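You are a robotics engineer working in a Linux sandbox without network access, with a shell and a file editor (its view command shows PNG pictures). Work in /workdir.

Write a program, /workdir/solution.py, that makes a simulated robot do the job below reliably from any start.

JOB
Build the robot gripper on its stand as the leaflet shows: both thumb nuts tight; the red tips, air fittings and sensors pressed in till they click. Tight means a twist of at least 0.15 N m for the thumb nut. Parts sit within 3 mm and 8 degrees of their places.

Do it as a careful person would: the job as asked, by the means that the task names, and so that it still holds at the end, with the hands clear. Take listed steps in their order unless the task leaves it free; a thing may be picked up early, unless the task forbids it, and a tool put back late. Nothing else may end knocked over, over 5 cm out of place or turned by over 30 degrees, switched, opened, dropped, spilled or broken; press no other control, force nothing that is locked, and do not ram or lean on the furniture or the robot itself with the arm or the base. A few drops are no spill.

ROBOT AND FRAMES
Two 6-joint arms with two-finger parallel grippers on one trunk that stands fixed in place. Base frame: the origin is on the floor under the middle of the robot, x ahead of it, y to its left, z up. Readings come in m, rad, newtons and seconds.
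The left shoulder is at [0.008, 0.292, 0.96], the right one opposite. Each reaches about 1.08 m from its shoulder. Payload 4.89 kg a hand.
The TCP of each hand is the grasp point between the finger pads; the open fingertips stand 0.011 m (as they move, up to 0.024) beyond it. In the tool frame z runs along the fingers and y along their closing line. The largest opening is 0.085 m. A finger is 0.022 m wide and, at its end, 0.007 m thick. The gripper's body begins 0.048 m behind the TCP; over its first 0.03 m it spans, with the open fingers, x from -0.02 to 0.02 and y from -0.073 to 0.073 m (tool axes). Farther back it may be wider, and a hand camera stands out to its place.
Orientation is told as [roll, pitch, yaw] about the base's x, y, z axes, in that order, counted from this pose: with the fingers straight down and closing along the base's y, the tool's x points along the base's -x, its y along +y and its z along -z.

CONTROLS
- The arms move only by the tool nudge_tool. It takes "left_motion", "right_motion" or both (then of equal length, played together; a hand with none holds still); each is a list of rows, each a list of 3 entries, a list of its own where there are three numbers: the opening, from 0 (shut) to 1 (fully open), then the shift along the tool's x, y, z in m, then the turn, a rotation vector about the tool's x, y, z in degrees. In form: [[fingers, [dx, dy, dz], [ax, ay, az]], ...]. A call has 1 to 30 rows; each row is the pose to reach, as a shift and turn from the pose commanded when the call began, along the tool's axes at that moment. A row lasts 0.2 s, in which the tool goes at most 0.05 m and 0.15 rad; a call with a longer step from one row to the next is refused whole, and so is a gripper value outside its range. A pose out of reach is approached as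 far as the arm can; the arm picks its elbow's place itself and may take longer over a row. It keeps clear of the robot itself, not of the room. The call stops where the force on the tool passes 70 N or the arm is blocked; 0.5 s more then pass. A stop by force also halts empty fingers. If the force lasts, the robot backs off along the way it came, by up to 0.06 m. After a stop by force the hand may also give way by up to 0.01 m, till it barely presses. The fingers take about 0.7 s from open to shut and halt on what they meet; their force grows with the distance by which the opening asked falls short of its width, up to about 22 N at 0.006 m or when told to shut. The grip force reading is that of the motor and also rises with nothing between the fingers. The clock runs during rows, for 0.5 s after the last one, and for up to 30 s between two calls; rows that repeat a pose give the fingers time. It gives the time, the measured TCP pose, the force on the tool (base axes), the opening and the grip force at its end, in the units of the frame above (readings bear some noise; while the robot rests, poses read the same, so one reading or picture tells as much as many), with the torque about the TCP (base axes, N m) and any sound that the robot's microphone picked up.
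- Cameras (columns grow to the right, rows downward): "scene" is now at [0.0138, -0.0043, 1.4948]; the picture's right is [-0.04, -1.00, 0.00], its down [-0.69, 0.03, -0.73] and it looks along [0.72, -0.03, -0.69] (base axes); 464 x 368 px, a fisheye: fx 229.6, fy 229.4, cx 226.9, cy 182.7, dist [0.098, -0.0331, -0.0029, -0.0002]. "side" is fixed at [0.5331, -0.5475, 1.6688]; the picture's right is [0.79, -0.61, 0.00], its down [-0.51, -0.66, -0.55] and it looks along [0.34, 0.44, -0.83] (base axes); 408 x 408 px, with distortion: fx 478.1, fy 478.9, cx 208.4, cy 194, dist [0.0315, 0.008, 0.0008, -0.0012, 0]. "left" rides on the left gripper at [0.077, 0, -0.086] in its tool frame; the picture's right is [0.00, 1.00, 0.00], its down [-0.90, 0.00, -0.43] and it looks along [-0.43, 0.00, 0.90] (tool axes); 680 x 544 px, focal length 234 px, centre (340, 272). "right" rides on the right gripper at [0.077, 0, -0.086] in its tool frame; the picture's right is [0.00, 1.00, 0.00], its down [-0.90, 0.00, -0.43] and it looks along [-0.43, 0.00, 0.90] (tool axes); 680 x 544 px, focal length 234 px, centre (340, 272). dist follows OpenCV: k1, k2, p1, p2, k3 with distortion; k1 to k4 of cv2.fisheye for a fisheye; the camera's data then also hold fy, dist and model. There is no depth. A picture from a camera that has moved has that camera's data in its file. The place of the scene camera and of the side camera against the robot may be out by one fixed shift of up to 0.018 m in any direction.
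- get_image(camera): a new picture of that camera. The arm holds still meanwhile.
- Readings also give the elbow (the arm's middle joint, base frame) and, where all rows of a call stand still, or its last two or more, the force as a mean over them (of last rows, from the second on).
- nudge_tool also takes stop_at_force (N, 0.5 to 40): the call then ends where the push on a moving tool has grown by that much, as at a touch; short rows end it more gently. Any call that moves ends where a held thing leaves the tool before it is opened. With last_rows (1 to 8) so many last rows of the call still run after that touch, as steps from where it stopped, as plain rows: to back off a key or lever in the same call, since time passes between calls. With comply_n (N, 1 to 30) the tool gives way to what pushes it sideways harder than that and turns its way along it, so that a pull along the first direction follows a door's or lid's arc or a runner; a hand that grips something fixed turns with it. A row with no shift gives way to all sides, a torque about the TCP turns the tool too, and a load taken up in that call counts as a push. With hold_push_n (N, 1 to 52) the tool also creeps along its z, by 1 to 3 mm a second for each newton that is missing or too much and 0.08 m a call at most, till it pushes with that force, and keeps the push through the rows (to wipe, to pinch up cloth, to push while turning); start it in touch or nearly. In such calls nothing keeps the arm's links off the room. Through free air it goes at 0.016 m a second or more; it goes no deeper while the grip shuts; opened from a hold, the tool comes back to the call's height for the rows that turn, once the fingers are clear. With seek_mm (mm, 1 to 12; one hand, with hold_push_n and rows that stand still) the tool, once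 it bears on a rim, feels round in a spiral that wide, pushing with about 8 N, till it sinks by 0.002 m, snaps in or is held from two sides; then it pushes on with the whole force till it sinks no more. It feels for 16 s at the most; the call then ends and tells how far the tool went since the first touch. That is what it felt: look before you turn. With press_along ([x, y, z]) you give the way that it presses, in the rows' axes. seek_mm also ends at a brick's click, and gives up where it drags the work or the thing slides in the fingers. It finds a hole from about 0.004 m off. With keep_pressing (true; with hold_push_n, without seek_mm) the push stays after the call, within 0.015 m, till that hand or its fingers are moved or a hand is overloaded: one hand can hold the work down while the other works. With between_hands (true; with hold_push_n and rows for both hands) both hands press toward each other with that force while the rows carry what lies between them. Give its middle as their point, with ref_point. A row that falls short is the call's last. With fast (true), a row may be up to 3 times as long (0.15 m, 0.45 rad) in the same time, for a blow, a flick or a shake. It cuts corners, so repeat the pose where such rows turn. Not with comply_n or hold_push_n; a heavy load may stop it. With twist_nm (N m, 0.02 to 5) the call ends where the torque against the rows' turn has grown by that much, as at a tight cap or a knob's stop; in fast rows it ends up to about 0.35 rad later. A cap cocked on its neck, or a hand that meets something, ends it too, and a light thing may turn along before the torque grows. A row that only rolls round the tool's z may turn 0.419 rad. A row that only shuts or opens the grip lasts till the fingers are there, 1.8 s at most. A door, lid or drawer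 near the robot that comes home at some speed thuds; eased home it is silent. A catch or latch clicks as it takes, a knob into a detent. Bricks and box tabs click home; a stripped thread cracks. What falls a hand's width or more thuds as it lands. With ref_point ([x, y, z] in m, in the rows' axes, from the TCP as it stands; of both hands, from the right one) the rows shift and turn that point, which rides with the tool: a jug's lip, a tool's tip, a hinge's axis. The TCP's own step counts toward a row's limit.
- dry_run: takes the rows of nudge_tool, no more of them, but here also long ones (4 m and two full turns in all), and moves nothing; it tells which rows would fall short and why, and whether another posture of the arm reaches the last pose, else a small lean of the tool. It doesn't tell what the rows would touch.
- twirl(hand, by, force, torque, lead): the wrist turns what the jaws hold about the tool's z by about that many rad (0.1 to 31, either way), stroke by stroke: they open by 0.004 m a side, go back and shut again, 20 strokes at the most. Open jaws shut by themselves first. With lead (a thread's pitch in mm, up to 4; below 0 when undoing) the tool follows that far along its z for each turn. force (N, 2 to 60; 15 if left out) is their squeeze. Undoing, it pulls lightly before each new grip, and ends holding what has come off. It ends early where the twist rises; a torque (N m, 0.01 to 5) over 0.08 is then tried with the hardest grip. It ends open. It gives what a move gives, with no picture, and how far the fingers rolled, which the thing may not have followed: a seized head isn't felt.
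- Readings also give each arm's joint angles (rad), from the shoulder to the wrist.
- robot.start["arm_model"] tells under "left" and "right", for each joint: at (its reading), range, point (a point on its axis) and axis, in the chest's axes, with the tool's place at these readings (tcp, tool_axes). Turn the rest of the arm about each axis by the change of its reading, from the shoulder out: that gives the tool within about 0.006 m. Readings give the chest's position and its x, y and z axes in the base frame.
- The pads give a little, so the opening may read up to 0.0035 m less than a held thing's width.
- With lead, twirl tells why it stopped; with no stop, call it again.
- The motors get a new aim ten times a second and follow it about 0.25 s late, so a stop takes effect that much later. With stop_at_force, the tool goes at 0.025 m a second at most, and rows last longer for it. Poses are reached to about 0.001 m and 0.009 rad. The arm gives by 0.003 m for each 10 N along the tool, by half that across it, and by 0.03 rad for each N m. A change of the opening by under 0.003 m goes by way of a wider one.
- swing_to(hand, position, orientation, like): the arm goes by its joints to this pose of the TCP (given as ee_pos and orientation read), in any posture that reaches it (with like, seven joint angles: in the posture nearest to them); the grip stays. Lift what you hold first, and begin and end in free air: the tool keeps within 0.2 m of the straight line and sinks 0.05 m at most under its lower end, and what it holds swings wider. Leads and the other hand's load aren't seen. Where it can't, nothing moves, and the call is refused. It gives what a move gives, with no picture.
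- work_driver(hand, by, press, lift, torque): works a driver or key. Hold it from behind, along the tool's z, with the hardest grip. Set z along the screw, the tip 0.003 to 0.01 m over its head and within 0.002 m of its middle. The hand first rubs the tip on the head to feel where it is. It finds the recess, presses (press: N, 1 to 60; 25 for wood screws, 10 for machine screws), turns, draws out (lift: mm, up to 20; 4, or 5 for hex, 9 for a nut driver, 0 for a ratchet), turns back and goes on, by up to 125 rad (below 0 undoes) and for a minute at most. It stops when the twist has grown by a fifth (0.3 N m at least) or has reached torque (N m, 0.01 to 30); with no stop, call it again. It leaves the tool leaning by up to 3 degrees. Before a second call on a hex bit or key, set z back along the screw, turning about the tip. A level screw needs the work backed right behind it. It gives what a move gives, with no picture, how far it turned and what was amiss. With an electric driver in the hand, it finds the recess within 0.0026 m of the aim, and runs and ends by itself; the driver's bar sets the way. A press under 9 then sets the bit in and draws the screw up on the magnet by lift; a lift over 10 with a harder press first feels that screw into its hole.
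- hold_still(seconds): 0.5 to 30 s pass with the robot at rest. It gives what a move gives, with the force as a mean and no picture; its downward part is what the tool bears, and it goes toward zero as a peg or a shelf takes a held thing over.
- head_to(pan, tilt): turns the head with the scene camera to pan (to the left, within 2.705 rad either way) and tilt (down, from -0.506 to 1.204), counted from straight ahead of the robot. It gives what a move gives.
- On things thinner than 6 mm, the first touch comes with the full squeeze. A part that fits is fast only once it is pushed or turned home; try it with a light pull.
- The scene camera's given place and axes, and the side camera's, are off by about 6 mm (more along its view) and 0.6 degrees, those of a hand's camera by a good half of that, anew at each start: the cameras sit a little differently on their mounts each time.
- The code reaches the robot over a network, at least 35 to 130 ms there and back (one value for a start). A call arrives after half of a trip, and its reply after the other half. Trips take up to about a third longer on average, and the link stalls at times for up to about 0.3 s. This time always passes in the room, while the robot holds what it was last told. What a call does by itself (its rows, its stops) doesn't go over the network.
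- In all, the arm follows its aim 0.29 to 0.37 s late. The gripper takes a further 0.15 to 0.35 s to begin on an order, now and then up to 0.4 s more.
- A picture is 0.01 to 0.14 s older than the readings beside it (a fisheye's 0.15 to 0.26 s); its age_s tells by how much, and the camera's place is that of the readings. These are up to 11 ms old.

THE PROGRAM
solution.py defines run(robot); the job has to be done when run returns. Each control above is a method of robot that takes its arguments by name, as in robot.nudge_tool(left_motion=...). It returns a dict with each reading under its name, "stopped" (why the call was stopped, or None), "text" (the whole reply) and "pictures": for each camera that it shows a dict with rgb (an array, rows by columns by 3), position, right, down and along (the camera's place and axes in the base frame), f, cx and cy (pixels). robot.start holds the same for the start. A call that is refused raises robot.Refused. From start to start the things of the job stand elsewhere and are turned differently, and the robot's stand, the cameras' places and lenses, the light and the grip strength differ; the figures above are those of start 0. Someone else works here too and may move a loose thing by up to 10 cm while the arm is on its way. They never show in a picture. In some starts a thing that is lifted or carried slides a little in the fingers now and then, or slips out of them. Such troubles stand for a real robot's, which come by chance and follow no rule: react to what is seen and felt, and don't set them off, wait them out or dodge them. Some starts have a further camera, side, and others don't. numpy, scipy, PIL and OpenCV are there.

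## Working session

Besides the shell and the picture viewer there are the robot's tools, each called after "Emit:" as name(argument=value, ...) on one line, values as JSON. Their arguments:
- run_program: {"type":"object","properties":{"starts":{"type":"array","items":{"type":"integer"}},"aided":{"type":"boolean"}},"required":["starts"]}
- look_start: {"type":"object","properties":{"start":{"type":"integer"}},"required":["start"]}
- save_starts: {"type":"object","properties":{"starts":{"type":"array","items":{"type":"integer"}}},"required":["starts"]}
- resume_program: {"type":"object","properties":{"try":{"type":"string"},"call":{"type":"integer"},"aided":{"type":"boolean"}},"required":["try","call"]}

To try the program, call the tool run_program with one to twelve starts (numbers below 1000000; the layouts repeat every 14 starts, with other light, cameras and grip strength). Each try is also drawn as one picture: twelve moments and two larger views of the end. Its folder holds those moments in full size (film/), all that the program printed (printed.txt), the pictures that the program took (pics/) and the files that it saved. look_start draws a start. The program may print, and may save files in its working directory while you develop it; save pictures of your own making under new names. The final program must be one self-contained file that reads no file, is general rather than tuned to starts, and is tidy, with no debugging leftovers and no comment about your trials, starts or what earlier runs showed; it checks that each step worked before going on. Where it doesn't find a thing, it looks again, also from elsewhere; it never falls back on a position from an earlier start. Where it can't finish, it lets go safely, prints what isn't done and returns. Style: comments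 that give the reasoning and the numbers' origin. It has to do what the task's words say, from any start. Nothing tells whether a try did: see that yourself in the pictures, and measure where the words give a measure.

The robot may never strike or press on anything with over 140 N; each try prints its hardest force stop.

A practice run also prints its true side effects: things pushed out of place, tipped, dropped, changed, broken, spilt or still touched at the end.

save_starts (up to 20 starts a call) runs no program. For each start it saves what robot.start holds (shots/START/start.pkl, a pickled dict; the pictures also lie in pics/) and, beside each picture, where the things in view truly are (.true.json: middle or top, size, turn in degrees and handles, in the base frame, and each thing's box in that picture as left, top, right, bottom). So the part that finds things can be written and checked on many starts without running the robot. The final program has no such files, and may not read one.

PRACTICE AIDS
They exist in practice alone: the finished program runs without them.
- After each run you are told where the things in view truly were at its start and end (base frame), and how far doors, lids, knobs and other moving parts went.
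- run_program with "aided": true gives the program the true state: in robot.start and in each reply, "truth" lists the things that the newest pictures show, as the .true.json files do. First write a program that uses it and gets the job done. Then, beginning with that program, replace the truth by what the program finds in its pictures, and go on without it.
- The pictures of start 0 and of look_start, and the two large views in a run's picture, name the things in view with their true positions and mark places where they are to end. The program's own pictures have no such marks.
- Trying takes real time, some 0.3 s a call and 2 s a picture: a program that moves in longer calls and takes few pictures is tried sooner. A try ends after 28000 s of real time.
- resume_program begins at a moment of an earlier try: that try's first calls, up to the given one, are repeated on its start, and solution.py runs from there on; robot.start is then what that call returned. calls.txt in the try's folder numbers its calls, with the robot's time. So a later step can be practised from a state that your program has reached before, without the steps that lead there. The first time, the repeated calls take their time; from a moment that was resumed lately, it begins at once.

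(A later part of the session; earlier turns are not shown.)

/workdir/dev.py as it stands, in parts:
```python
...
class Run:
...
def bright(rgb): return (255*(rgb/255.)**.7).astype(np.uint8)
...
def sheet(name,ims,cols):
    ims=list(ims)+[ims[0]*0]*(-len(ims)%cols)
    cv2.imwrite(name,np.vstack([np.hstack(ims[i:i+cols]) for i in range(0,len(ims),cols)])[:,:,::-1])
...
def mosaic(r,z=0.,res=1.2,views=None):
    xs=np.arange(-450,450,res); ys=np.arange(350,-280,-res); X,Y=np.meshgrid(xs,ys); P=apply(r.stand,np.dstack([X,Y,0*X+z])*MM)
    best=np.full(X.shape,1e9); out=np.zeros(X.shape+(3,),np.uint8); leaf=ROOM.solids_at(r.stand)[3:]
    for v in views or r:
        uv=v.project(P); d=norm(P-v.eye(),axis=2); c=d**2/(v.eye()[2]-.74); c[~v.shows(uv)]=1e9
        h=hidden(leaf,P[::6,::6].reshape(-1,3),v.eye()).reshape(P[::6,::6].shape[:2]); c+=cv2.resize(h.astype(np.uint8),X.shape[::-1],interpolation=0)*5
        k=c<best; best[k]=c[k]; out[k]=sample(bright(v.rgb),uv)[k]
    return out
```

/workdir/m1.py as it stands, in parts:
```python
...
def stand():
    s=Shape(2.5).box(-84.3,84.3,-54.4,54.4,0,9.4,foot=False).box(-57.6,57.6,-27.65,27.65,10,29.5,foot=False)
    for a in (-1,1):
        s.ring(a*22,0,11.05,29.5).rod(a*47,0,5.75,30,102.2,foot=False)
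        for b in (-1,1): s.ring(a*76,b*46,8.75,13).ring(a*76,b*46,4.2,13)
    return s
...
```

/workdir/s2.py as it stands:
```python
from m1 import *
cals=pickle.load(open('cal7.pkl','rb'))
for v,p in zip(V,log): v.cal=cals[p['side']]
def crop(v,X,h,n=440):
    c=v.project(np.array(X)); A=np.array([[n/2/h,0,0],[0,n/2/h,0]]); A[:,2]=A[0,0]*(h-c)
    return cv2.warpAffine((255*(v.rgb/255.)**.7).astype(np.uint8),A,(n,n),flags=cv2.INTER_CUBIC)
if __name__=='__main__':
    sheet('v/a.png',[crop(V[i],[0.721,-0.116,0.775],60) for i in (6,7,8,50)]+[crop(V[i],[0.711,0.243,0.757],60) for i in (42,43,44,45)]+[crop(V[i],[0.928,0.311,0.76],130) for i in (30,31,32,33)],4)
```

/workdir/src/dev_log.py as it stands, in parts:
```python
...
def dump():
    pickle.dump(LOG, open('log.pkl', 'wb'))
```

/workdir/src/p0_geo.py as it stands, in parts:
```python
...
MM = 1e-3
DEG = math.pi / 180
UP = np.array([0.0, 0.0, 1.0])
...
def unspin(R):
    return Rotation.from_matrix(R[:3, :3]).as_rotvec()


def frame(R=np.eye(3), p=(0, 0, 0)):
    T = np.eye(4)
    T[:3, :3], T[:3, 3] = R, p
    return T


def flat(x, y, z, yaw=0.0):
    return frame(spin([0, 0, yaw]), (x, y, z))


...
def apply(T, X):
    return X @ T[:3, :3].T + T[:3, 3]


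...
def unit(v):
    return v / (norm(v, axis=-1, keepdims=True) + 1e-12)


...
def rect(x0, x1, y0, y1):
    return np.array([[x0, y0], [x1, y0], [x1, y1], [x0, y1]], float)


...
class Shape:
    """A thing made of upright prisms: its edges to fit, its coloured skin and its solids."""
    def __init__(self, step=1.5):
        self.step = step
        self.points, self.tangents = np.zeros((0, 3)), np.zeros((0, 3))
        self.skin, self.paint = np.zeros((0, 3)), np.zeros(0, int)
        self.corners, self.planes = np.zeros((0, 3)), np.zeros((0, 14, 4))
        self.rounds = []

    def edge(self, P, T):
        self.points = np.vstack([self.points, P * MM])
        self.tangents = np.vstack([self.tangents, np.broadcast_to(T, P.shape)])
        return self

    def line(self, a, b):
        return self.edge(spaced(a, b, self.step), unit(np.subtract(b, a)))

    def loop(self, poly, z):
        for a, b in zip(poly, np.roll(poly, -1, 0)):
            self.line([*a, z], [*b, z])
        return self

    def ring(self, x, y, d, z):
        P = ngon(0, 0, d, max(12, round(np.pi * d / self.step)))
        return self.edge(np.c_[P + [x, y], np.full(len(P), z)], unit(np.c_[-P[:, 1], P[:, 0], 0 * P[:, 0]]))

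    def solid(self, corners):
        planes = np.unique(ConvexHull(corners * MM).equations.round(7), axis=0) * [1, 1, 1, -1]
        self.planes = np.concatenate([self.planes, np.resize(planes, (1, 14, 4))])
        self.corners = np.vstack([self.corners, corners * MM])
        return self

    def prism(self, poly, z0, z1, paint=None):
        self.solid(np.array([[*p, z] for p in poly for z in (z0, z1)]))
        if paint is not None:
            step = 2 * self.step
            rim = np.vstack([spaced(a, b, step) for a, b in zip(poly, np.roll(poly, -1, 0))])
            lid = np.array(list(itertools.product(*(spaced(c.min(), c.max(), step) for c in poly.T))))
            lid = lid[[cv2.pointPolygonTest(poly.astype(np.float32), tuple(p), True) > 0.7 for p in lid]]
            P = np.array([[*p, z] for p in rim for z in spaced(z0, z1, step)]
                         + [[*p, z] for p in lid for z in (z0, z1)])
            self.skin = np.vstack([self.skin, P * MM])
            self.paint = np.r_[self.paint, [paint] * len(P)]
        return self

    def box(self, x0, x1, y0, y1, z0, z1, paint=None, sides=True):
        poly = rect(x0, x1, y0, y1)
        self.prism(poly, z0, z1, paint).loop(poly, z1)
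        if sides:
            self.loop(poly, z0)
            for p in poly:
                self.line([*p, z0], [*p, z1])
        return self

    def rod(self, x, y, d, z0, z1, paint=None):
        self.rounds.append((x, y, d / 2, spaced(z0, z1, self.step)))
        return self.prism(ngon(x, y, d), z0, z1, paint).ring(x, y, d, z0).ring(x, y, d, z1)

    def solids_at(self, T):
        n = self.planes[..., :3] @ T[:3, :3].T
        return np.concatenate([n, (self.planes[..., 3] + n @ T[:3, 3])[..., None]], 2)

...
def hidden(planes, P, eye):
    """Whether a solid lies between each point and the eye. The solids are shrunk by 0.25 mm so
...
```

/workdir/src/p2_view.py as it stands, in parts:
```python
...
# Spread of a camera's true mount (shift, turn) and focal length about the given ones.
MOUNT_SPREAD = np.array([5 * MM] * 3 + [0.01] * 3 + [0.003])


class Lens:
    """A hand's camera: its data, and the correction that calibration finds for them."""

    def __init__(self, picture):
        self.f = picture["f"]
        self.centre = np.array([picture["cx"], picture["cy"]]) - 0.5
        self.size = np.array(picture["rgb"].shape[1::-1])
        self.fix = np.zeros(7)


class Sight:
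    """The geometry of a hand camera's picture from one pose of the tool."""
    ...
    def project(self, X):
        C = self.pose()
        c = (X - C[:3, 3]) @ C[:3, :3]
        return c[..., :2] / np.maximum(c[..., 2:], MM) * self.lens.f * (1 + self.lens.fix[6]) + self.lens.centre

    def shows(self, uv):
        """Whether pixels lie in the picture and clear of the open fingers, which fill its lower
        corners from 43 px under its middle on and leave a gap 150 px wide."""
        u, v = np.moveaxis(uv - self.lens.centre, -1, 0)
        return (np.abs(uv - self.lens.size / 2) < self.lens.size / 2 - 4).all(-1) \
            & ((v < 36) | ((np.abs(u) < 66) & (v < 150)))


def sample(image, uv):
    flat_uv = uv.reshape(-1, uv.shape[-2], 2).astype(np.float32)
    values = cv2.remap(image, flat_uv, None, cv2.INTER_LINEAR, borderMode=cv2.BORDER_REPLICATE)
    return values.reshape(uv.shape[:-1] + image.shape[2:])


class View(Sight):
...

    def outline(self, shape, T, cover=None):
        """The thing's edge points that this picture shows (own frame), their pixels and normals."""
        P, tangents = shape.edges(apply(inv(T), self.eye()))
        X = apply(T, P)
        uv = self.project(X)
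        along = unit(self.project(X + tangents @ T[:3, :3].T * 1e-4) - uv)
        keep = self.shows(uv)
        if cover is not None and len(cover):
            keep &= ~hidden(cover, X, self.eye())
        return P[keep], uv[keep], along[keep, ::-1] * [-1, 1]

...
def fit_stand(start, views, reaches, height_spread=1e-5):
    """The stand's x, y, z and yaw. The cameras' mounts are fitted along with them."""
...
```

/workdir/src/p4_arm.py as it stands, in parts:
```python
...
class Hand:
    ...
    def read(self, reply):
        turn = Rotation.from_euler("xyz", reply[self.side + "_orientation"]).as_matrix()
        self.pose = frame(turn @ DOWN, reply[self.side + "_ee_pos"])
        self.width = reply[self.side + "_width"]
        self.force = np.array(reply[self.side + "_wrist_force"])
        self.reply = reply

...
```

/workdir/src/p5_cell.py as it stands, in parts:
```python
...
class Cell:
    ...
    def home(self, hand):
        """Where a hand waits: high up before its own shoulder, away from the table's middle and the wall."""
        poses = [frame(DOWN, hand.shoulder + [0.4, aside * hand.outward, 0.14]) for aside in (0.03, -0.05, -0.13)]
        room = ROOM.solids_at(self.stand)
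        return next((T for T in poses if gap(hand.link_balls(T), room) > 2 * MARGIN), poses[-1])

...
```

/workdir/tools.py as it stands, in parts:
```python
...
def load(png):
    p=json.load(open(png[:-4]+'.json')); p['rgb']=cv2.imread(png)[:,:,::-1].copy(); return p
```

View /workdir/v/a.png

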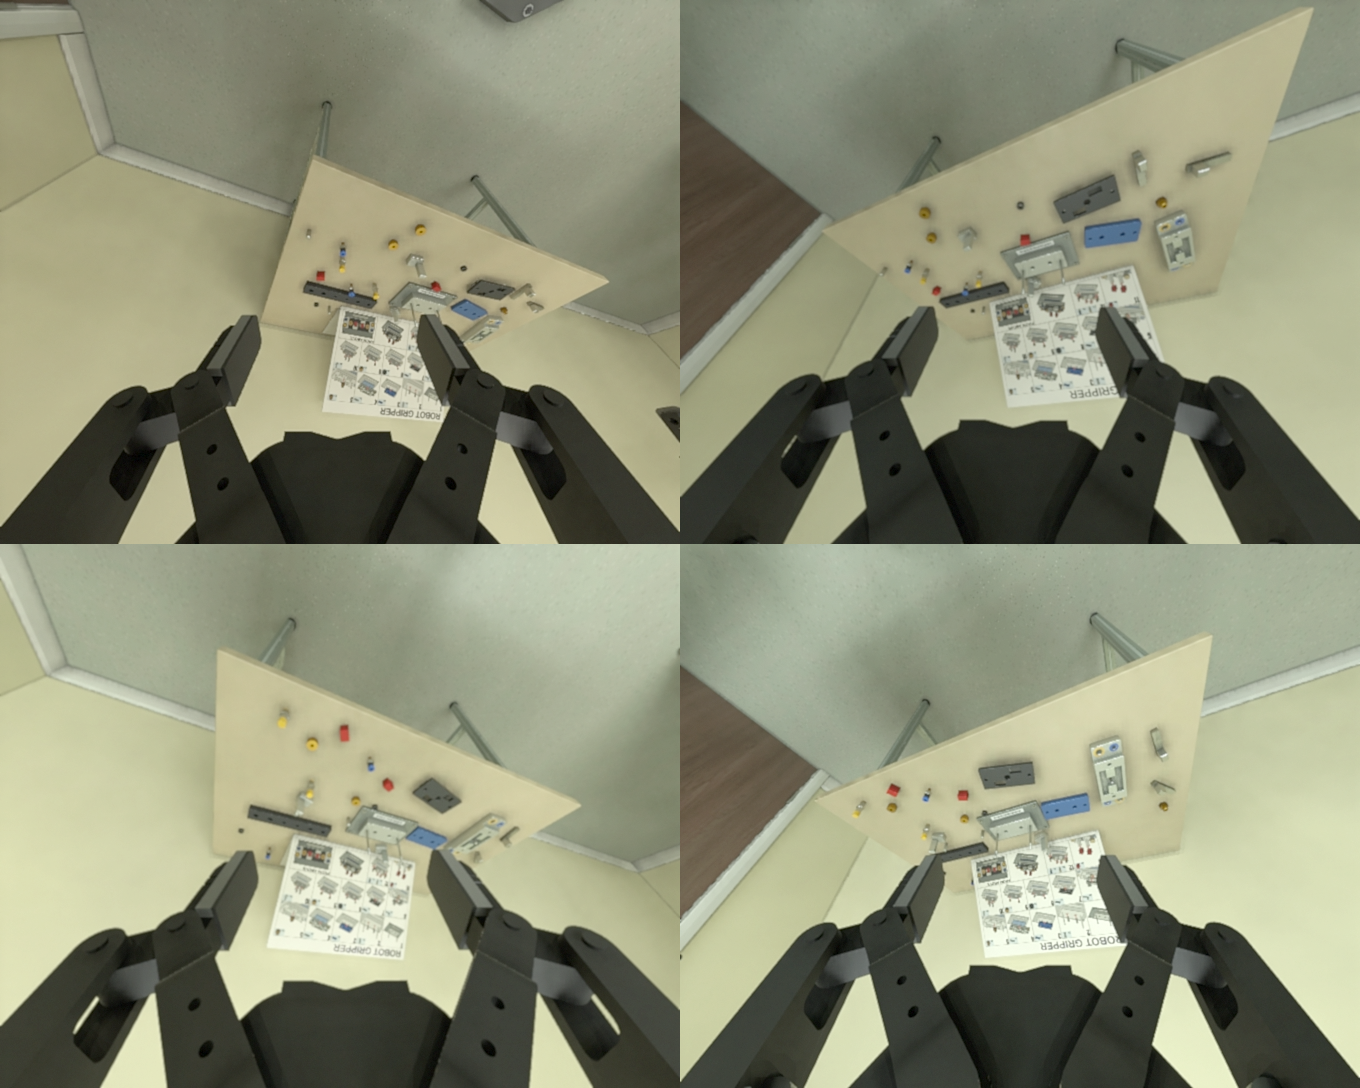

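```bash
cd /workdir && python3 m2.py 2>&1 | cut -c1-200; cat > t9.py <<'E'
from dev import *
for n in (2,5,0,13):
    r=Run(f'0*_start{n}'); V=list(r)[2:]; x0=np.r_[r.stand[:3,3],unspin(r.stand)[2]]
    for hs in (1e-5,.005):
        t=time.time(); x,f=fit_stand(x0,V,[3,2,2],hs); print(n,(x*[1e3,1e3,1e3,1/DEG]).round(2),round(f,2),r.lens['left'].fix*1e3,round(time.time()-t,1))
E
python3 t9.py
```

```text
finger [-0.2  0.2] -174.5 [ 12.  -17.2  16.6  17.5   4.9 -17.   -0.9  58.2]
rack [0.3 0. ] -172.5 [31.7 -5.7  6.5 11.  11.  27.3 -5.8 32. ]
housing [-0.5 -0.6] -169.1 [87.4 27.8 17.5 57.6 29.3 35.4 21.8 11.   9.1 46.7  6.6 74.7 13.9 20.7 11.9 16.7  7.1  5.7 34.1 32.6]
adapter [ 0.4 -0.3] 79.0 [57.7 27.9 12.7 46.9  6.3 22.   9.8]
cover [ 0.5 -0.3] -84.3 [57.4 27.5 19.  46.9  6.6 12.3  6.8 31.4  8.5 21.6]
nut [0.3 0.3] -0.0 [21.4  4.4 16.9  5.8]
pinion [ 0.1 -0.3] 0.0 [18.6 10.3 10.4 19.9  5.9]
tip [ 0.3 -0.3] -16.6 [ 8.2 11.2 19.5]
dowel [-0.2 -0.5] 0.0 [ 9.9 26.3]
fitting [0.  0.2] 0.0 [ 7.1 12.5 13.2 21.7 13.  32.8 13.8 36.7  4.9]
sensor [-0.1  0.2] 0.0 [11.3 20.5 16.  22.2 12.6 35.3 13.  45.7]
2 [854.96  59.89 740.   -90.03] 0.82 [-0.888 -1.125  2.879  4.407  1.047  3.806 -0.825] 0.3
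2 [855.    59.9  738.94 -90.  ] 0.82 [-0.88  -1.539  3.757  4.547  1.047  3.516 -0.502] 0.3
5 [854.89  60.04 740.   -90.01] 0.83 [ 1.842  0.789  6.264  0.962 -0.076 -2.182  1.283] 0.3
5 [854.89  60.04 739.96 -90.  ] 0.83 [ 1.84   0.756  6.392  0.909 -0.067 -2.191  0.839] 0.3
0 [854.92 -39.95 740.   -89.97] 0.84 [-4.122  0.225  0.703  1.687  3.981  7.713  0.224] 0.3
0 [854.9  -39.93 740.54 -89.97] 0.84 [-4.052  0.412  0.366  1.516  3.722  7.542 -0.409] 0.3
13 [854.91  10.14 740.   -90.01] 0.81 [ 2.087 -1.899 -3.242  5.017 -6.112 -7.705  1.446] 0.4
13 [854.93  10.13 739.17 -90.02] 0.81 [ 2.104 -2.27  -2.402  4.992 -6.156 -7.447  1.048] 0.4
```

View /workdir/v/a.png

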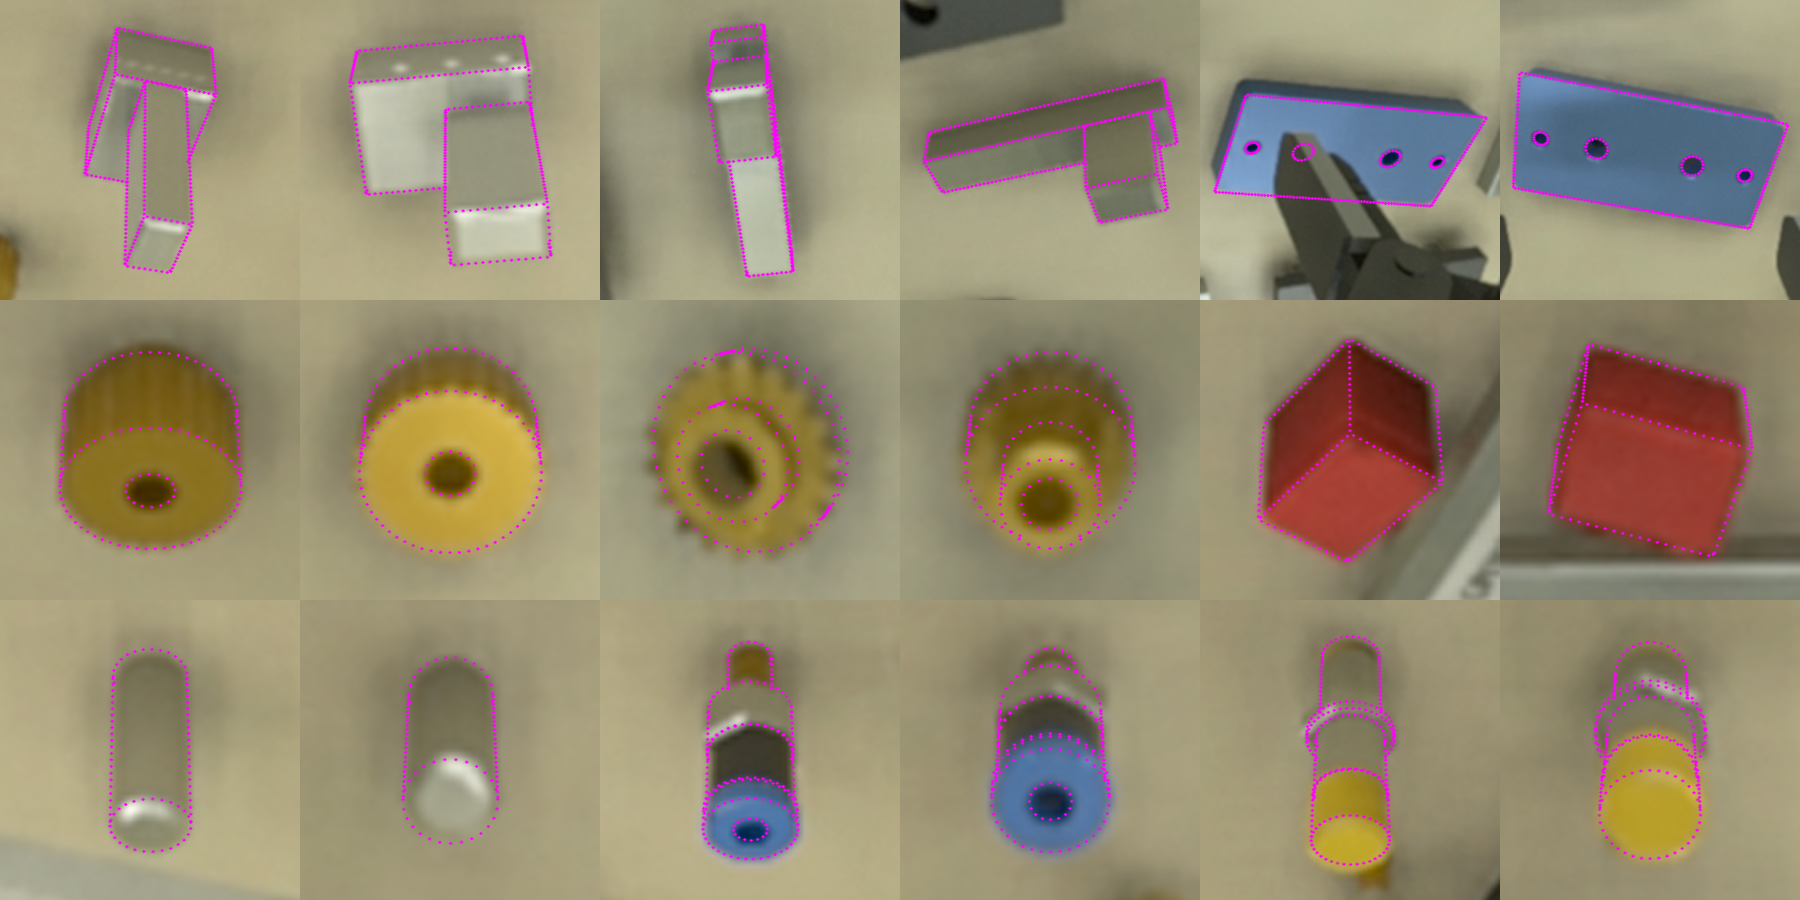

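```bash
cd /workdir && python3 - <<'E'
s=open('src/p0_geo.py').read()
s=s.replace('''        self.skin, self.paint = np.zeros((0, 3)), np.zeros(0, int)
''','''        self.skin, self.facing, self.paint = np.zeros((0, 3)), np.zeros((0, 3)), np.zeros(0, int)
''')
old=s[s.index("        if paint is not None:"):s.index("    def box(")]
new='''        if paint is not None:
            step = 2 * self.step
            lid = itertools.product(*(spaced(c.min(), c.max(), step) for c in poly.T))
            patches = [[*p, z, 0, 0, n] for p in lid for z, n in ((z0, -1), (z1, 1))
                       if cv2.pointPolygonTest(poly.astype(np.float32), p, True) > 0.7]
            for a, b in zip(poly, np.roll(poly, -1, 0)):
                patches += [[*p, z, *unit(b - a)[::-1] * [1, -1], 0]
                            for p in spaced(a, b, step) for z in spaced(z0, z1, step)]
            patches = np.array(patches)
            self.skin = np.vstack([self.skin, patches[:, :3] * MM])
            self.facing = np.vstack([self.facing, patches[:, 3:]])
            self.paint = np.r_[self.paint, [paint] * len(patches)]
        return self

'''
s=s.replace(old,new)
open('src/p0_geo.py','w').write(s)
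E
cat > src/p1_parts.py <<'E'
# ---------------------------------------------------------------- the things of the job
# All sizes are in mm, measured from close pictures. Edges are rounded, so the heights of the
# drawn edges lie a little under the full heights.

TABLE_Z = 0.74
METAL, DARK, RED, BLUE, YELLOW = range(5)


def stand_shape():
    """Its frame: origin on the table under its middle, x along the studs, y toward the leaflet."""
    s = Shape(2.5).box(-84.3, 84.3, -54.4, 54.4, 0, 9.4, sides=False)
    s.box(-57.6, 57.6, -27.65, 27.65, 9.4, 29.5, sides=False)
    for a in (-1, 1):
        s.ring(22 * a, 0, 11.05, 29.5).rod(47 * a, 0, 5.75, 29.5, 102.2)
        for b in (-1, 1):
            s.ring(76 * a, 46 * b, 8.75, 13).ring(76 * a, 46 * b, 4.2, 13)
    return s


def leaflet_shape():
    """The leaflet on its easel; origin in the middle of its lower edge."""
    s = Shape(8).solid(np.array([[x, y, z] for x in (-212, 212)
                                 for y, z in ((-2, -1), (141, 269), (192, 269), (192, -1))]))
    face = np.array([[-210, 0, 2], [210, 0, 2], [210, 143, 267], [-210, 143, 267]])
    for a, b in zip(face, np.roll(face, -1, 0)):
        s.line(a, b)
    return s


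def strip_shape():
    """The black strip with six holes, which the job doesn't need."""
    s = Shape(3).box(-110, 110, -20, 20, 0, 16.6, DARK, sides=False)
    for x, d in zip(range(-90, 91, 36), (10.6, 10.6, 8.4, 8.4, 12.6, 12.6)):
        s.ring(x, 0, d, 16.6)
    return s


def adapter_shape():
    s = Shape(2.2).box(-57.7, 57.7, -27.9, 27.9, 0, 13.2, BLUE, sides=False)
    for a in (-1, 1):
        s.ring(47 * a, 0, 6.4, 13.2).ring(22 * a, 0, 10, 13.2)
    return s


def housing_shape():
    s = Shape(2.2).box(-87.5, 87.5, -27.8, 27.8, 0, 17.5, METAL, sides=False)
    s.box(-57.6, 57.6, -27.8, 27.8, 17.5, 29.3, METAL, sides=False).loop(rect(-35.4, 35.4, -21.8, 21.8), 29.3)
    for a in (-1, 1):
        s.ring(47 * a, 0, 6.6, 29.3)
        for y, outer, inner in ((13.9, 20.7, 11.9), (-13.9, 16.7, 7.1)):    # yellow port, blue port
            s.ring(74.7 * a, y * a, outer, 17.6).ring(74.7 * a, y * a, inner, 17.6)
    return s.rod(0, 0, 5.6, 29.3, 35)


def cover_shape():
    s = Shape(2.2).box(-57.5, 57.5, -27.6, 27.6, 0, 7.2, DARK, sides=False).ring(0, 0, 12.3, 7.2)
    for a in (-1, 1):
        s.ring(47 * a, 0, 6.6, 7.2).loop(a * rect(6.8, 31.4, 8.5, 21.6), 7.2)
    return s


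def turned_shape(*pieces, bore=None):
    """A round part from its pieces (diameter, top, paint), bottom up."""
    s, bottom = Shape(1.3), 0
    for d, top, paint in pieces:
        s.rod(0, 0, d, bottom, top, paint)
        bottom = top
    return s.ring(0, 0, bore, bottom).ring(0, 0, bore, 0) if bore else s


STAND, LEAFLET, STRIP = stand_shape(), leaflet_shape(), strip_shape()
# The table and the wall behind it, in the stand's frame.
ROOM = Shape(8).box(-429, 429, -263.5, 333, -40, 0, sides=False).prism(rect(-2000, 2000, 335, 600), -700, 2000)
UNSEEN = Shape().prism(rect(-429, 429, -263, 333), 0, 62)       # where parts may stand, till that is known
IDLE_HAND = Shape().prism(rect(-130, 130, -130, 130), -320, 30)     # a hand and its wrist, tool frame

SHAPES = {
    "dowel": turned_shape((9.9, 26.8, METAL)),
    "adapter plate": adapter_shape(),
    "housing": housing_shape(),
    "pinion": turned_shape((18.6, 10.2, YELLOW), (11, 19.7, YELLOW), bore=5.9),
    "rack": Shape().box(-31.7, 31.7, -5.8, 6.5, 0, 11, METAL).box(11, 27.3, -5.8, 6.5, 11, 32.6, METAL),
    "cover plate": cover_shape(),
    "collar": turned_shape((15.8, 8.4, DARK), bore=6.6),
    "thumb nut": turned_shape((16, 4.6, YELLOW), (21.4, 17.1, YELLOW), bore=5.8),
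    "finger": Shape().box(-12, 12, -17, 16.7, 0, 17.5, METAL).box(-4.9, 4.9, -17, -0.8, 17.5, 58.6, METAL),
    "tip": Shape().box(-8.2, 8.2, -11.2, 11.2, 0, 20.3, RED),
    "sensor": turned_shape((11.3, 18, METAL), (16, 22, METAL), (12.4, 35.3, METAL), (13.2, 46.3, YELLOW)),
    "fitting": turned_shape((7.1, 12.5, YELLOW), (13.2, 21.7, METAL), (13, 32.8, DARK), (13.8, 36.9, BLUE), bore=4.9),
}


E
python3 - <<'E'
s=open('/workdir/dev.py').read()
s=s.replace("leaf=ROOM.solids_at(r.stand)[3:]","leaf=LEAFLET.solids_at(r.stand@flat(0,.1245,0))")
s+='''
NAMES={'short dowel':'dowel','adapter plate':'adapter plate','gripper housing':'housing','pinion':'pinion','toothed rack':'rack','cover plate':'cover plate','spacer collar':'collar','thumb nut':'thumb nut','gripper finger':'finger','finger tip':'tip','jaw sensor':'sensor','air fitting':'fitting'}
def truth(n):
    out={}
    for f in glob.glob(f'/workdir/shots/{n}/pics/*.true.json'):
        d=json.load(open(f))
        for t in (d if isinstance(d,list) else d['things']): out[(t['name'],tuple(t['middle']))]=t
    return list(out.values())
def survey(n):
    r=Run(f'0[01][90]_start{n}'); V=list(r)
    x,f=fit_stand(np.r_[r.stand[:3,3],unspin(r.stand)[2]],V[2:],[3,2,2]); r.stand=flat(*x); return r
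GOOD=(0,1,2,3,5,6,7,8,9,10,11,13)
'''
open('/workdir/dev.py','w').write(s)
E
ls shots/0/pics; head -c 900 shots/0/pics/*side.true.json
```

```text
000_left.json
000_left.png
000_left.true.json
000_right.json
000_right.png
000_right.true.json
000_scene.json
000_scene.png
000_scene.true.json
000_side.json
000_side.png
000_side.true.json
{"time_s": 0.0, "things": [{"name": "adapter plate", "centre": [0.82, 0.253, 0.747], "size": [0.116, 0.056, 0.014], "yaw": -74.0, "tilt": 0, "foot_top_z": [0.74, 0.754], "box": [77, 117, 125, 154]}, {"name": "gripper housing", "centre": [0.921, 0.159, 0.758], "size": [0.176, 0.056, 0.036], "yaw": -96.0, "tilt": 0, "foot_top_z": [0.74, 0.776], "box": [130, 111, 182, 170]}, {"name": "pinion", "centre": [0.676, -0.001, 0.75], "size": [0.017, 0.017, 0.02], "yaw": -23.0, "tilt": 0, "foot_top_z": [0.74, 0.76], "box": [98, 231, 108, 242]}, {"name": "cover plate", "centre": [0.741, 0.11, 0.756], "size": [0.116, 0.056, 0.008], "yaw": -117.0, "tilt": 0, "foot_top_z": [0.752, 0.76], "box": [88, 164, 117, 210]}, {"name": "short dowel", "centre": [0.832, -0.317, 0.754], "size": [0.01, 0.01, 0.028], "yaw": -128.0, "tilt": 0, "foot_top_z": [0.74, 0.768], "box": [248, 298, 254, 308]}, {"name": "toothed 
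```

```bash
cd /workdir && sed -i "s/t\['middle'\]/t['centre']/" dev.py && cat > t10.py <<'E'
from dev import *
print({t['name']:t['size'] for t in truth(8)}); 
D={}
for n in GOOD:
    r=survey(n); fixed=np.concatenate([STAND.solids_at(r.stand),LEAFLET.solids_at(r.stand@flat(0,.1245,0)),STRIP.solids_at(r.stand@flat(.235,.07,0))])
    G=apply(r.stand,np.array(list(itertools.product(spaced(-.41,.41,.015),spaced(-.25,.3,.015),[0]))))
    for v in list(r)[2:]:
        uv=v.project(G); k=v.shows(uv)&~hidden(fixed,G,v.eye())&(norm(G-v.eye(),axis=1)<.45)
        L=np.log(cv2.GaussianBlur(v.rgb.astype(np.float32),(0,0),.7)+8); s=sample(L,uv[k][None])[0]; L-=np.median(s,0)
        F=np.dstack([L[...,0]-L[...,1],L[...,1]-L[...,2],L[...,1]]); D.setdefault('table',[]).append(sample(F,uv[k][None])[0])
        for t in truth(n):
            if t['tilt']>5: continue
            nm=NAMES[t['name']]; sh=SHAPES[nm]; T=flat(*t['centre'][:2],t['foot_top_z'][0],t['yaw']*DEG)
            if norm(T[:3,3]-v.eye())>.4: continue
            eye=apply(inv(T),v.eye()); k=((unit(eye-sh.skin)*sh.facing).sum(1)>.4)&~hidden(sh.planes,sh.skin,eye); X=apply(T,sh.skin); uv=v.project(X); k&=v.shows(uv)&~hidden(fixed,X,v.eye())
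            for p in set(sh.paint[k]):
                for top in (0,1):
                    kk=k&(sh.paint==p)&((sh.facing[:,2]>.5)==top)
                    if kk.any(): D.setdefault((nm,int(p),top),[]).append(sample(F,uv[kk][None])[0])
for k in sorted(D,key=str):
    a=np.vstack(D[k]); print(k,len(a),*[np.percentile(a[:,i],[5,25,50,75,95]).round(2) for i in range(3)])
pickle.dump(D,open('col.pkl','wb'))
E
time python3 t10.py
```

```text
{'adapter plate': [0.116, 0.056, 0.014], 'gripper housing': [0.176, 0.056, 0.036], 'pinion': [0.017, 0.017, 0.02], 'cover plate': [0.116, 0.056, 0.008], 'short dowel': [0.01, 0.01, 0.028], 'toothed rack': [0.064, 0.013, 0.034], 'spacer collar': [0.016, 0.016, 0.009], 'gripper finger': [0.024, 0.034, 0.06], 'thumb nut': [0.021, 0.021, 0.018], 'finger tip': [0.017, 0.023, 0.022], 'air fitting': [0.016, 0.016, 0.038], 'jaw sensor': [0.018, 0.018, 0.048]}
('adapter plate', 3, 0) 2954 [-0.4  -0.36 -0.29 -0.19 -0.09] [-0.57 -0.5  -0.43 -0.32 -0.18] [-1.23 -1.11 -1.   -0.89 -0.65]
('adapter plate', 3, 1) 28280 [-0.44 -0.42 -0.41 -0.39 -0.33] [-0.63 -0.61 -0.6  -0.58 -0.54] [-0.65 -0.52 -0.44 -0.3  -0.12]
('collar', 1, 0) 2366 [-0.06 -0.03 -0.01  0.01  0.04] [-0.1  -0.02  0.04  0.1   0.19] [-1.78 -1.54 -1.35 -1.07 -0.71]
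('collar', 1, 1) 4963 [-0.09 -0.08 -0.06 -0.05 -0.02] [-0.2  -0.17 -0.14 -0.09 -0.03] [-1.97 -0.99 -0.83 -0.69 -0.52]
('cover plate', 1, 0) 3960 [-0.06 -0.04 -0.02 -0.01  0.01] [-0.1  -0.04  0.    0.04  0.09] [-1.52 -1.39 -1.28 -1.17 -1.  ]
('cover plate', 1, 1) 43250 [-0.1  -0.09 -0.08 -0.07 -0.03] [-0.2  -0.19 -0.17 -0.15 -0.06] [-1.36 -0.85 -0.74 -0.65 -0.49]
('dowel', 0, 0) 4201 [-0.04 -0.01 -0.    0.    0.02] [-0.04  0.02  0.04  0.05  0.08] [-0.7  -0.54 -0.43 -0.34 -0.22]
('dowel', 0, 1) 2458 [-0.09 -0.07 -0.06 -0.04 -0.02] [-0.21 -0.16 -0.11 -0.05  0.01] [-0.34 -0.16 -0.02  0.14  0.42]
('finger', 0, 0) 17838 [-0.07 -0.04 -0.03 -0.02 -0.  ] [-0.09 -0.04 -0.01  0.02  0.05] [-0.67 -0.47 -0.36 -0.27 -0.17]
('finger', 0, 1) 14779 [-0.1  -0.09 -0.08 -0.07 -0.05] [-0.21 -0.18 -0.15 -0.12 -0.07] [-0.32 -0.1   0.05  0.22  0.42]
('fitting', 0, 0) 1109 [-0.06 -0.02 -0.01  0.01  0.05] [-0.12 -0.02  0.02  0.04  0.13] [-0.98 -0.53 -0.41 -0.32 -0.22]
('fitting', 1, 0) 1102 [-0.16 -0.06 -0.02  0.    0.03] [-0.36 -0.12 -0.01  0.04  0.1 ] [-1.61 -1.37 -1.27 -1.13 -0.86]
('fitting', 3, 0) 546 [-0.52 -0.42 -0.34 -0.25 -0.16] [-0.71 -0.64 -0.58 -0.48 -0.35] [-1.19 -1.   -0.84 -0.71 -0.56]
('fitting', 3, 1) 1394 [-0.77 -0.58 -0.5  -0.41 -0.27] [-0.89 -0.76 -0.72 -0.67 -0.55] [-1.43 -0.69 -0.49 -0.39 -0.28]
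('fitting', 4, 0) 962 [0.03 0.1  0.14 0.2  0.24] [0.08 0.24 0.43 0.71 1.05] [-1.15 -0.92 -0.78 -0.66 -0.41]
('housing', 0, 0) 10425 [-0.1  -0.05 -0.03 -0.02 -0.01] [-0.12 -0.06 -0.02  0.    0.04] [-0.59 -0.45 -0.34 -0.23 -0.11]
('housing', 0, 1) 42169 [-0.14 -0.1  -0.09 -0.08  0.02] [-0.3  -0.16 -0.12 -0.09  0.15] [-0.57 -0.21  0.04  0.15  0.34]
('pinion', 4, 0) 1862 [0.09 0.21 0.25 0.27 0.3 ] [0.19 0.66 0.91 1.11 1.33] [-1.22 -1.05 -0.93 -0.78 -0.55]
('pinion', 4, 1) 1987 [0.11 0.15 0.19 0.23 0.35] [0.4  0.6  0.75 0.92 1.22] [-1.24 -0.82 -0.52 -0.24  0.25]
('rack', 0, 0) 7205 [-0.06 -0.03 -0.01 -0.    0.01] [-0.08 -0.01  0.02  0.05  0.08] [-0.98 -0.74 -0.59 -0.42 -0.26]
('rack', 0, 1) 8146 [-0.1  -0.08 -0.07 -0.06 -0.04] [-0.26 -0.18 -0.11 -0.05  0.01] [-0.51 -0.22 -0.05  0.16  0.53]
('sensor', 0, 0) 3095 [-0.06 -0.01 -0.    0.01  0.06] [-0.08  0.01  0.04  0.07  0.24] [-0.75 -0.53 -0.41 -0.33 -0.24]
('sensor', 0, 1) 621 [-0.07 -0.05 -0.03 -0.01  0.01] [-0.17 -0.11 -0.04  0.02  0.1 ] [-0.62 -0.46 -0.34 -0.18  0.1 ]
('sensor', 4, 0) 814 [0.1  0.13 0.15 0.17 0.18] [0.49 0.82 1.1  1.27 1.46] [-0.54 -0.41 -0.33 -0.24 -0.12]
('sensor', 4, 1) 1176 [0.1  0.11 0.12 0.12 0.13] [0.56 0.78 0.94 1.13 1.45] [-0.04  0.07  0.12  0.17  0.22]
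('thumb nut', 4, 0) 3195 [0.11 0.19 0.23 0.24 0.27] [0.26 0.63 0.85 1.01 1.18] [-1.01 -0.86 -0.78 -0.69 -0.55]
('thumb nut', 4, 1) 5063 [0.1  0.14 0.16 0.18 0.3 ] [0.41 0.66 0.78 0.9  1.11] [-1.01 -0.54 -0.2   0.05  0.35]
('tip', 2, 0) 3389 [0.28 0.76 1.06 1.15 1.25] [-0.03  0.02  0.06  0.1   0.17] [-1.99 -1.81 -1.68 -1.49 -0.79]
('tip', 2, 1) 3502 [0.68 0.98 1.07 1.12 1.18] [-0.14 -0.1  -0.08 -0.04  0.03] [-1.32 -1.16 -1.08 -1.   -0.72]
table 146650 [-0.09 -0.01 -0.    0.01  0.02] [-0.17 -0.02 -0.    0.01  0.04] [-0.63 -0.11  0.    0.06  0.14]
real	0m20.270s
user	0m18.983s
sys	0m1.172s
```

```bash
cd /workdir && python3 - <<'E'
s=open('src/p1_parts.py').read()
s=s[:s.index("SHAPES = {")]
s+='''
class Kind:
    """A kind of part. Its frame: origin in the middle of its underside, z up as it is mounted.
    ways: how many turns about z leave it the same (0: all); reversible: the same upside down.
    grips: (closing axis, width, middle along that axis, span across it, span in z) of each pair
    of faces to grip; free: how high the fingertips must stay for it to go home."""

    def __init__(self, name, count, shape, ways, grips, free, reversible=False):
        self.name, self.count, self.shape, self.ways = name, count, shape, ways
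        self.grips, self.free, self.reversible = grips, free * MM, reversible
        self.paint = np.bincount(shape.paint, minlength=5) / len(shape.paint)
        self.middle = shape.skin.mean(0)        # near enough to its centre of mass
        self.size = np.ptp(shape.corners, axis=0).max()
        self.rests = self.find_rests()

    def find_rests(self):
        """Poses in which it can lie on a table with its middle over the origin, upright first:
        the faces of its hull from which it would have to be tipped by 8 degrees or more."""
        hull, rests = ConvexHull(self.shape.corners), []
        for *normal, offset in sorted(np.unique(hull.equations.round(6), axis=0).tolist(), key=lambda e: e[2]):
            normal = np.array(normal)
            twins = [normal * [a, a, b] for a in ((1, -1) if self.ways == 2 else (1,))
                     for b in ((1, -1) if self.reversible else (1,))]
            if any(abs(n[2] + T[2, 2]) < 0.02 if self.ways == 0 else n @ T[2, :3] < -0.99 for n in twins for T in rests):
                continue
            R = Rotation.align_vectors([-UP], [normal])[0].as_matrix()
            T = frame(R, np.r_[-(R @ self.middle)[:2], -offset])
            P = apply(T, self.shape.corners)
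            foot = cv2.convexHull((P[P[:, 2] < 0.3 * MM, :2] / MM).astype(np.float32))
            if cv2.pointPolygonTest(foot, (0, 0), True) * MM > math.tan(8 * DEG) * apply(T, self.middle)[2]:
                rests.append(T)
        return rests

    def turns(self, step):
        """The turns about z that leave it the same."""
        return [flat(0, 0, 0, a) for a in np.arange(0, 359, 360 / self.ways if self.ways else step) * DEG]


DOWEL = Kind("dowel", 2, turned_shape((9.9, 26.8, METAL)), 0,
             [("y", 10, 0, (0, 0), (1, 27))], 17, reversible=True)
ADAPTER = Kind("adapter plate", 1, adapter_shape(), 2, [("y", 56, 0, (-8, 8), (1, 13))], 2)
HOUSING = Kind("housing", 1, housing_shape(), 2, [("y", 56, 0, (-8, 8), (6, 29))], 6)
PINION = Kind("pinion", 1, turned_shape((18.6, 10.2, YELLOW), (11, 19.7, YELLOW), bore=5.9), 0,
              [("y", 12, 0, (0, 0), (11, 20)), ("y", 17.5, 0, (0, 0), (1, 10))], 13)
RACK = Kind("rack", 2, Shape().box(-31.7, 31.7, -5.8, 6.5, 0, 11, METAL).box(11, 27.3, -5.8, 6.5, 11, 32.6, METAL), 1,
            [("y", 13, 0.3, (12, 26), (12, 33)), ("x", 16.3, 19.1, (-5, 6), (13, 33))], 14)
COVER = Kind("cover plate", 1, cover_shape(), 2, [("y", 56, 0, (-8, 8), (1, 7))], 1.2)
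COLLAR = Kind("collar", 2, turned_shape((15.8, 8.4, DARK), bore=6.6), 0,
              [("y", 16, 0, (0, 0), (1, 8))], 1.5, reversible=True)
NUT = Kind("thumb nut", 2, turned_shape((16, 4.6, YELLOW), (21.4, 17.1, YELLOW), bore=5.8), 0,
           [("y", 21.2, 0, (0, 0), (6, 17))], 6)
FINGER = Kind("finger", 2, Shape().box(-12, 12, -17, 16.7, 0, 17.5, METAL).box(-4.9, 4.9, -17, -0.8, 17.5, 58.6, METAL), 1,
              [("y", 16.4, -8.8, (-4, 4), (24, 52)), ("x", 10, 0, (-16, -2), (24, 52))], 24)
TIP = Kind("red tip", 2, Shape().box(-8.2, 8.2, -11.2, 11.2, 0, 20.3, RED), 2,
           [("y", 23, 0, (-7, 7), (3, 20)), ("x", 17, 0, (-10, 10), (3, 20))], 3)
SENSOR = Kind("sensor", 2, turned_shape((11.3, 18, METAL), (16, 22, METAL), (12.4, 35.3, METAL), (13.2, 46.3, YELLOW)), 0,
              [("y", 14, 0, (0, 0), (27, 47))], 27)
FITTING = Kind("air fitting", 2, turned_shape((7.1, 12.5, YELLOW), (13.2, 21.7, METAL), (13, 32.8, DARK),
                                              (13.8, 36.9, BLUE), bore=4.9), 0,
               [("y", 13.8, 0, (0, 0), (22, 37))], 22)
KINDS = [DOWEL, ADAPTER, HOUSING, PINION, RACK, COVER, COLLAR, NUT, FINGER, TIP, SENSOR, FITTING]
RISER = 12 * MM     # the cover plate starts on a spacer this high


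'''
open('src/p1_parts.py','w').write(s)
E
cat > t11.py <<'E'
from dev import *
for k in KINDS: print(k.name,len(k.shape.skin),len(k.shape.points),k.middle*1e3,[(T[2,:3].round(2).tolist(),round(T[2,3]*1e3,1)) for T in k.rests])
E
time python3 t11.py
```

```text
dowel 144 48 [ 0.  -0.  13.4] [([0.0, 0.0, 1.0], np.float64(-0.0)), ([0.97, 0.26, 0.0], np.float64(4.8))]
adapter plate 910 206 [0.  0.  6.6] [([0.0, 0.0, 1.0], np.float64(-0.0)), ([0.0, 1.0, 0.0], np.float64(27.9)), ([-0.0, 0.0, -1.0], np.float64(13.2))]
housing 2374 682 [ 0.    -0.    14.366] [([0.0, 0.0, 1.0], np.float64(-0.0)), ([0.0, 1.0, 0.0], np.float64(27.8))]
pinion 226 172 [-0.    -0.     8.238] [([0.0, 0.0, 1.0], np.float64(-0.0)), ([0.97, 0.26, 0.0], np.float64(9.0)), ([0.9, 0.24, -0.36], np.float64(12.1)), ([-0.0, 0.0, -1.0], np.float64(19.7))]
rack 534 360 [ 5.953  0.35  10.567] [([0.0, 0.0, 1.0], np.float64(-0.0)), ([0.0, 1.0, 0.0], np.float64(5.8)), ([-0.0, -1.0, 0.0], np.float64(6.5)), ([-0.98, 0.0, -0.2], np.float64(33.3)), ([0.45, 0.0, -0.89], np.float64(24.1))]
cover plate 832 264 [-0.  -0.   3.6] [([0.0, 0.0, 1.0], np.float64(-0.0)), ([-0.0, 0.0, -1.0], np.float64(7.2))]
collar 120 108 [0.  0.  4.2] [([0.0, 0.0, 1.0], np.float64(-0.0)), ([0.97, 0.26, 0.0], np.float64(7.6))]
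thumb nut 304 210 [-0.   -0.    8.15] [([0.0, 0.0, 1.0], np.float64(-0.0)), ([0.84, 0.23, 0.49], np.float64(6.7)), ([0.97, 0.26, 0.0], np.float64(10.3)), ([-0.0, 0.0, -1.0], np.float64(17.1))]
finger 658 380 [-0.    -3.528 20.06 ] [([0.0, 0.0, 1.0], np.float64(-0.0)), ([0.0, 1.0, 0.0], np.float64(17.0)), ([0.99, 0.0, -0.17], np.float64(14.8)), ([-0.99, 0.0, -0.17], np.float64(14.8)), ([-0.0, -0.92, -0.39], np.float64(22.2))]
red tip 238 160 [ 0.    0.   10.15] [([0.0, 0.0, 1.0], np.float64(-0.0)), ([1.0, 0.0, 0.0], np.float64(8.2)), ([0.0, 1.0, 0.0], np.float64(11.2)), ([-0.0, 0.0, -1.0], np.float64(20.3))]
sensor 364 256 [-0.    -0.    23.009] [([0.0, 0.0, 1.0], np.float64(0.0)), ([0.96, 0.26, -0.06], np.float64(8.9)), ([-0.0, 0.0, -1.0], np.float64(46.3))]
air fitting 268 250 [-0.   -0.   20.38] [([0.0, 0.0, 1.0], np.float64(-0.0)), ([0.97, 0.26, 0.01], np.float64(6.2)), ([-0.0, 0.0, -1.0], np.float64(36.9))]
real	0m0.585s
user	0m0.532s
sys	0m0.052s
```

```bash
cd /workdir && python3 - <<'E'
s=open('src/p1_parts.py').read()
s=s.replace('''    s = Shape(2.2).box(-57.5, 57.5, -27.6, 27.6, 0, 7.2, DARK, sides=False).ring(0, 0, 12.3, 7.2)
    for a in (-1, 1):
        s.ring(47 * a, 0, 6.6, 7.2).loop(a * rect(6.8, 31.4, 8.5, 21.6), 7.2)
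    return s''','''    s = Shape(2.2).box(-57.5, 57.5, -27.6, 27.6, 0, 7.2, DARK)
    for a, z in itertools.product((-1, 1), (0, 7.2)):
        s.ring(47 * a, 0, 6.6, z).loop(a * rect(6.8, 31.4, 8.5, 21.6), z)
    return s.ring(0, 0, 12.3, 0).ring(0, 0, 12.3, 7.2)''')
s=s.replace('''[("y", 56, 0, (-8, 8), (1, 13))], 2)''','''[("y", 56, 0, (-8, 8), (1, 13))], 2, reversible=True)''')
s=s.replace("Shape().box(-8.2, 8.2, -11.2, 11.2, 0, 20.3, RED), 2,","Shape().box(-8.2, 8.2, -11.2, 11.2, 0, 20.3, RED).loop(rect(-5.2, 5.2, -8.4, 8.4), 0), 2,")
open('src/p1_parts.py','w').write(s)
s=open('src/p2_view.py').read()
s=s.replace('''    def outline(self''','''    def read_colours(self, table):
        """How well each pixel fits each paint (0 to 1). Colours count against that of the points
        table, which takes out the light and the camera's cast."""
        logs = np.log(cv2.GaussianBlur(self.rgb.astype(np.float32), (0, 0), 0.7) + 8)
        uv = self.project(table)
        if self.shows(uv).sum() > 20:
            self.lens.table = np.median(sample(logs, uv[self.shows(uv)]), axis=0)
        colour = (logs - self.lens.table) @ np.float32([[1, 0, 0], [-1, 1, 1], [0, -1, 0]])
        odds = np.full(colour.shape[:2] + (6,), 1e-7, np.float32)
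        for paint, mean, spread in COLOURS:
            distance = (((colour - np.float32(mean)) / np.float32(spread)) ** 2).sum(2)
            odds[..., paint] += (1 + distance / 6) ** -4.5 / np.prod(spread) ** 0.6
        self.paints = odds / odds.sum(2, keepdims=True)

    def outline(self''')
s=s.replace('''MOUNT_SPREAD = np.array([5 * MM] * 3 + [0.01] * 3 + [0.003])
''','''MOUNT_SPREAD = np.array([5 * MM] * 3 + [0.01] * 3 + [0.003])
# Mean and spread of log(red / green), log(green / blue) and log(green), less the table's.
COLOURS = [(TABLE, (0, 0, 0), (0.016, 0.03, 0.12)), (TABLE, (0, 0.02, -0.25), (0.025, 0.04, 0.15)),   # lit, shaded
           (METAL, (-0.08, -0.14, 0.05), (0.025, 0.06, 0.28)),      # a top mirrors the ceiling,
           (METAL, (-0.02, 0.01, -0.48), (0.025, 0.05, 0.14)),      # a side the table
           (DARK, (-0.08, -0.16, -0.8), (0.03, 0.05, 0.2)), (DARK, (-0.03, 0, -1.4), (0.05, 0.1, 0.3)),
           (RED, (1.05, 0, -1.4), (0.25, 0.12, 0.4)), (BLUE, (-0.41, -0.6, -0.6), (0.1, 0.12, 0.35)),
           (YELLOW, (0.18, 0.85, -0.45), (0.07, 0.28, 0.45))]
''')
s=s.replace('''        self.fix = np.zeros(7)

''','''        self.fix = np.zeros(7)
        self.table = None       # the table's colour in its last picture

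''',1)
s=s.replace("flat_uv = uv.reshape(-1, uv.shape[-2], 2)","flat_uv = uv.reshape(-1, uv.shape[-2], 2)")
open('src/p2_view.py','w').write(s)
s=open('src/p1_parts.py').read()
s=s.replace("METAL, DARK, RED, BLUE, YELLOW = range(5)","METAL, DARK, RED, BLUE, YELLOW, TABLE = range(6)")
open('src/p1_parts.py','w').write(s)
E
cat > src/p3_find.py <<'E'
# ---------------------------------------------------------------- finding parts

def occupancy(views, points, cover):
    """For each point, how surely something stands there: it must look unlike the table from all
    sides. Also the mean paints seen there, and whether two pictures show it at all."""
    weights, paints = [], []
    for view in views:
        uv = view.project(points)
        distance = norm(points - view.eye(), axis=-1)
        weight = view.shows(uv) * np.exp(-(distance / 0.3) ** 2)
        coarse = points[::3, ::3]
        blind = hidden(cover, coarse.reshape(-1, 3), view.eye()).reshape(coarse.shape[:2])
        weights.append(weight * (cv2.resize(blind.astype(np.float32), weight.shape[::-1]) < 0.01))
        paints.append(sample(view.paints, uv))
    weights, paints = np.array(weights), np.array(paints)
    total = weights.sum(0) + 1e-6
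    filled = np.exp((weights * np.log(1.03 - paints[..., TABLE])).sum(0) / total)
    return filled * ((weights > 0.02).sum(0) >= 2), (weights[..., None] * paints).sum(0) / total[..., None]


E
cat > t12.py <<'E'
from dev import *
ims=[]
for n in (0,8,11,13):
    r=survey(n); fixed=np.concatenate([STAND.solids_at(r.stand),LEAFLET.solids_at(r.stand@flat(0,.1245,0)),STRIP.solids_at(r.stand@flat(.235,.07,0))])
    G=apply(r.stand,np.array(list(itertools.product(spaced(-.41,.41,.02),spaced(-.25,.3,.02),[0]))))
    V=list(r)[2:]; t=time.time()
    for v in V: v.read_colours(G[~hidden(fixed,G,v.eye())&(norm(G-v.eye(),axis=1)<.45)])
    print(time.time()-t)
    X,Y=np.meshgrid(np.arange(-426,427,2),np.arange(300,-262,-2)); P=apply(r.stand,np.dstack([X,Y,0*X+6])*MM)
    o,p=occupancy(V,P,fixed); print(time.time()-t)
    C=np.array([[200,200,200],[60,120,60],[255,0,0],[0,80,255],[255,220,0],[200,200,200]])
    ims.append(cv2.resize(np.clip(o[...,None]*(p@C),0,255).astype(np.uint8),None,fx=2,fy=2,interpolation=0))
    if n in (0,11): cv2.imwrite(f'v/c{n}.png',np.hstack([bright(V[7].rgb),(V[7].paints@np.array([[200,200,200],[60,120,60],[255,0,0],[0,80,255],[255,220,0],[0,0,0]])).astype(np.uint8)])[:,:,::-1])
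sheet('v/a.png',ims,2)
E
time python3 t12.py
```

```text
4.211422681808472
7.470976829528809
3.632084369659424
6.147648811340332
3.963120222091675
6.166191339492798
3.7261290550231934
5.790701150894165
real	0m30.255s
user	0m23.682s
sys	0m6.788s
```

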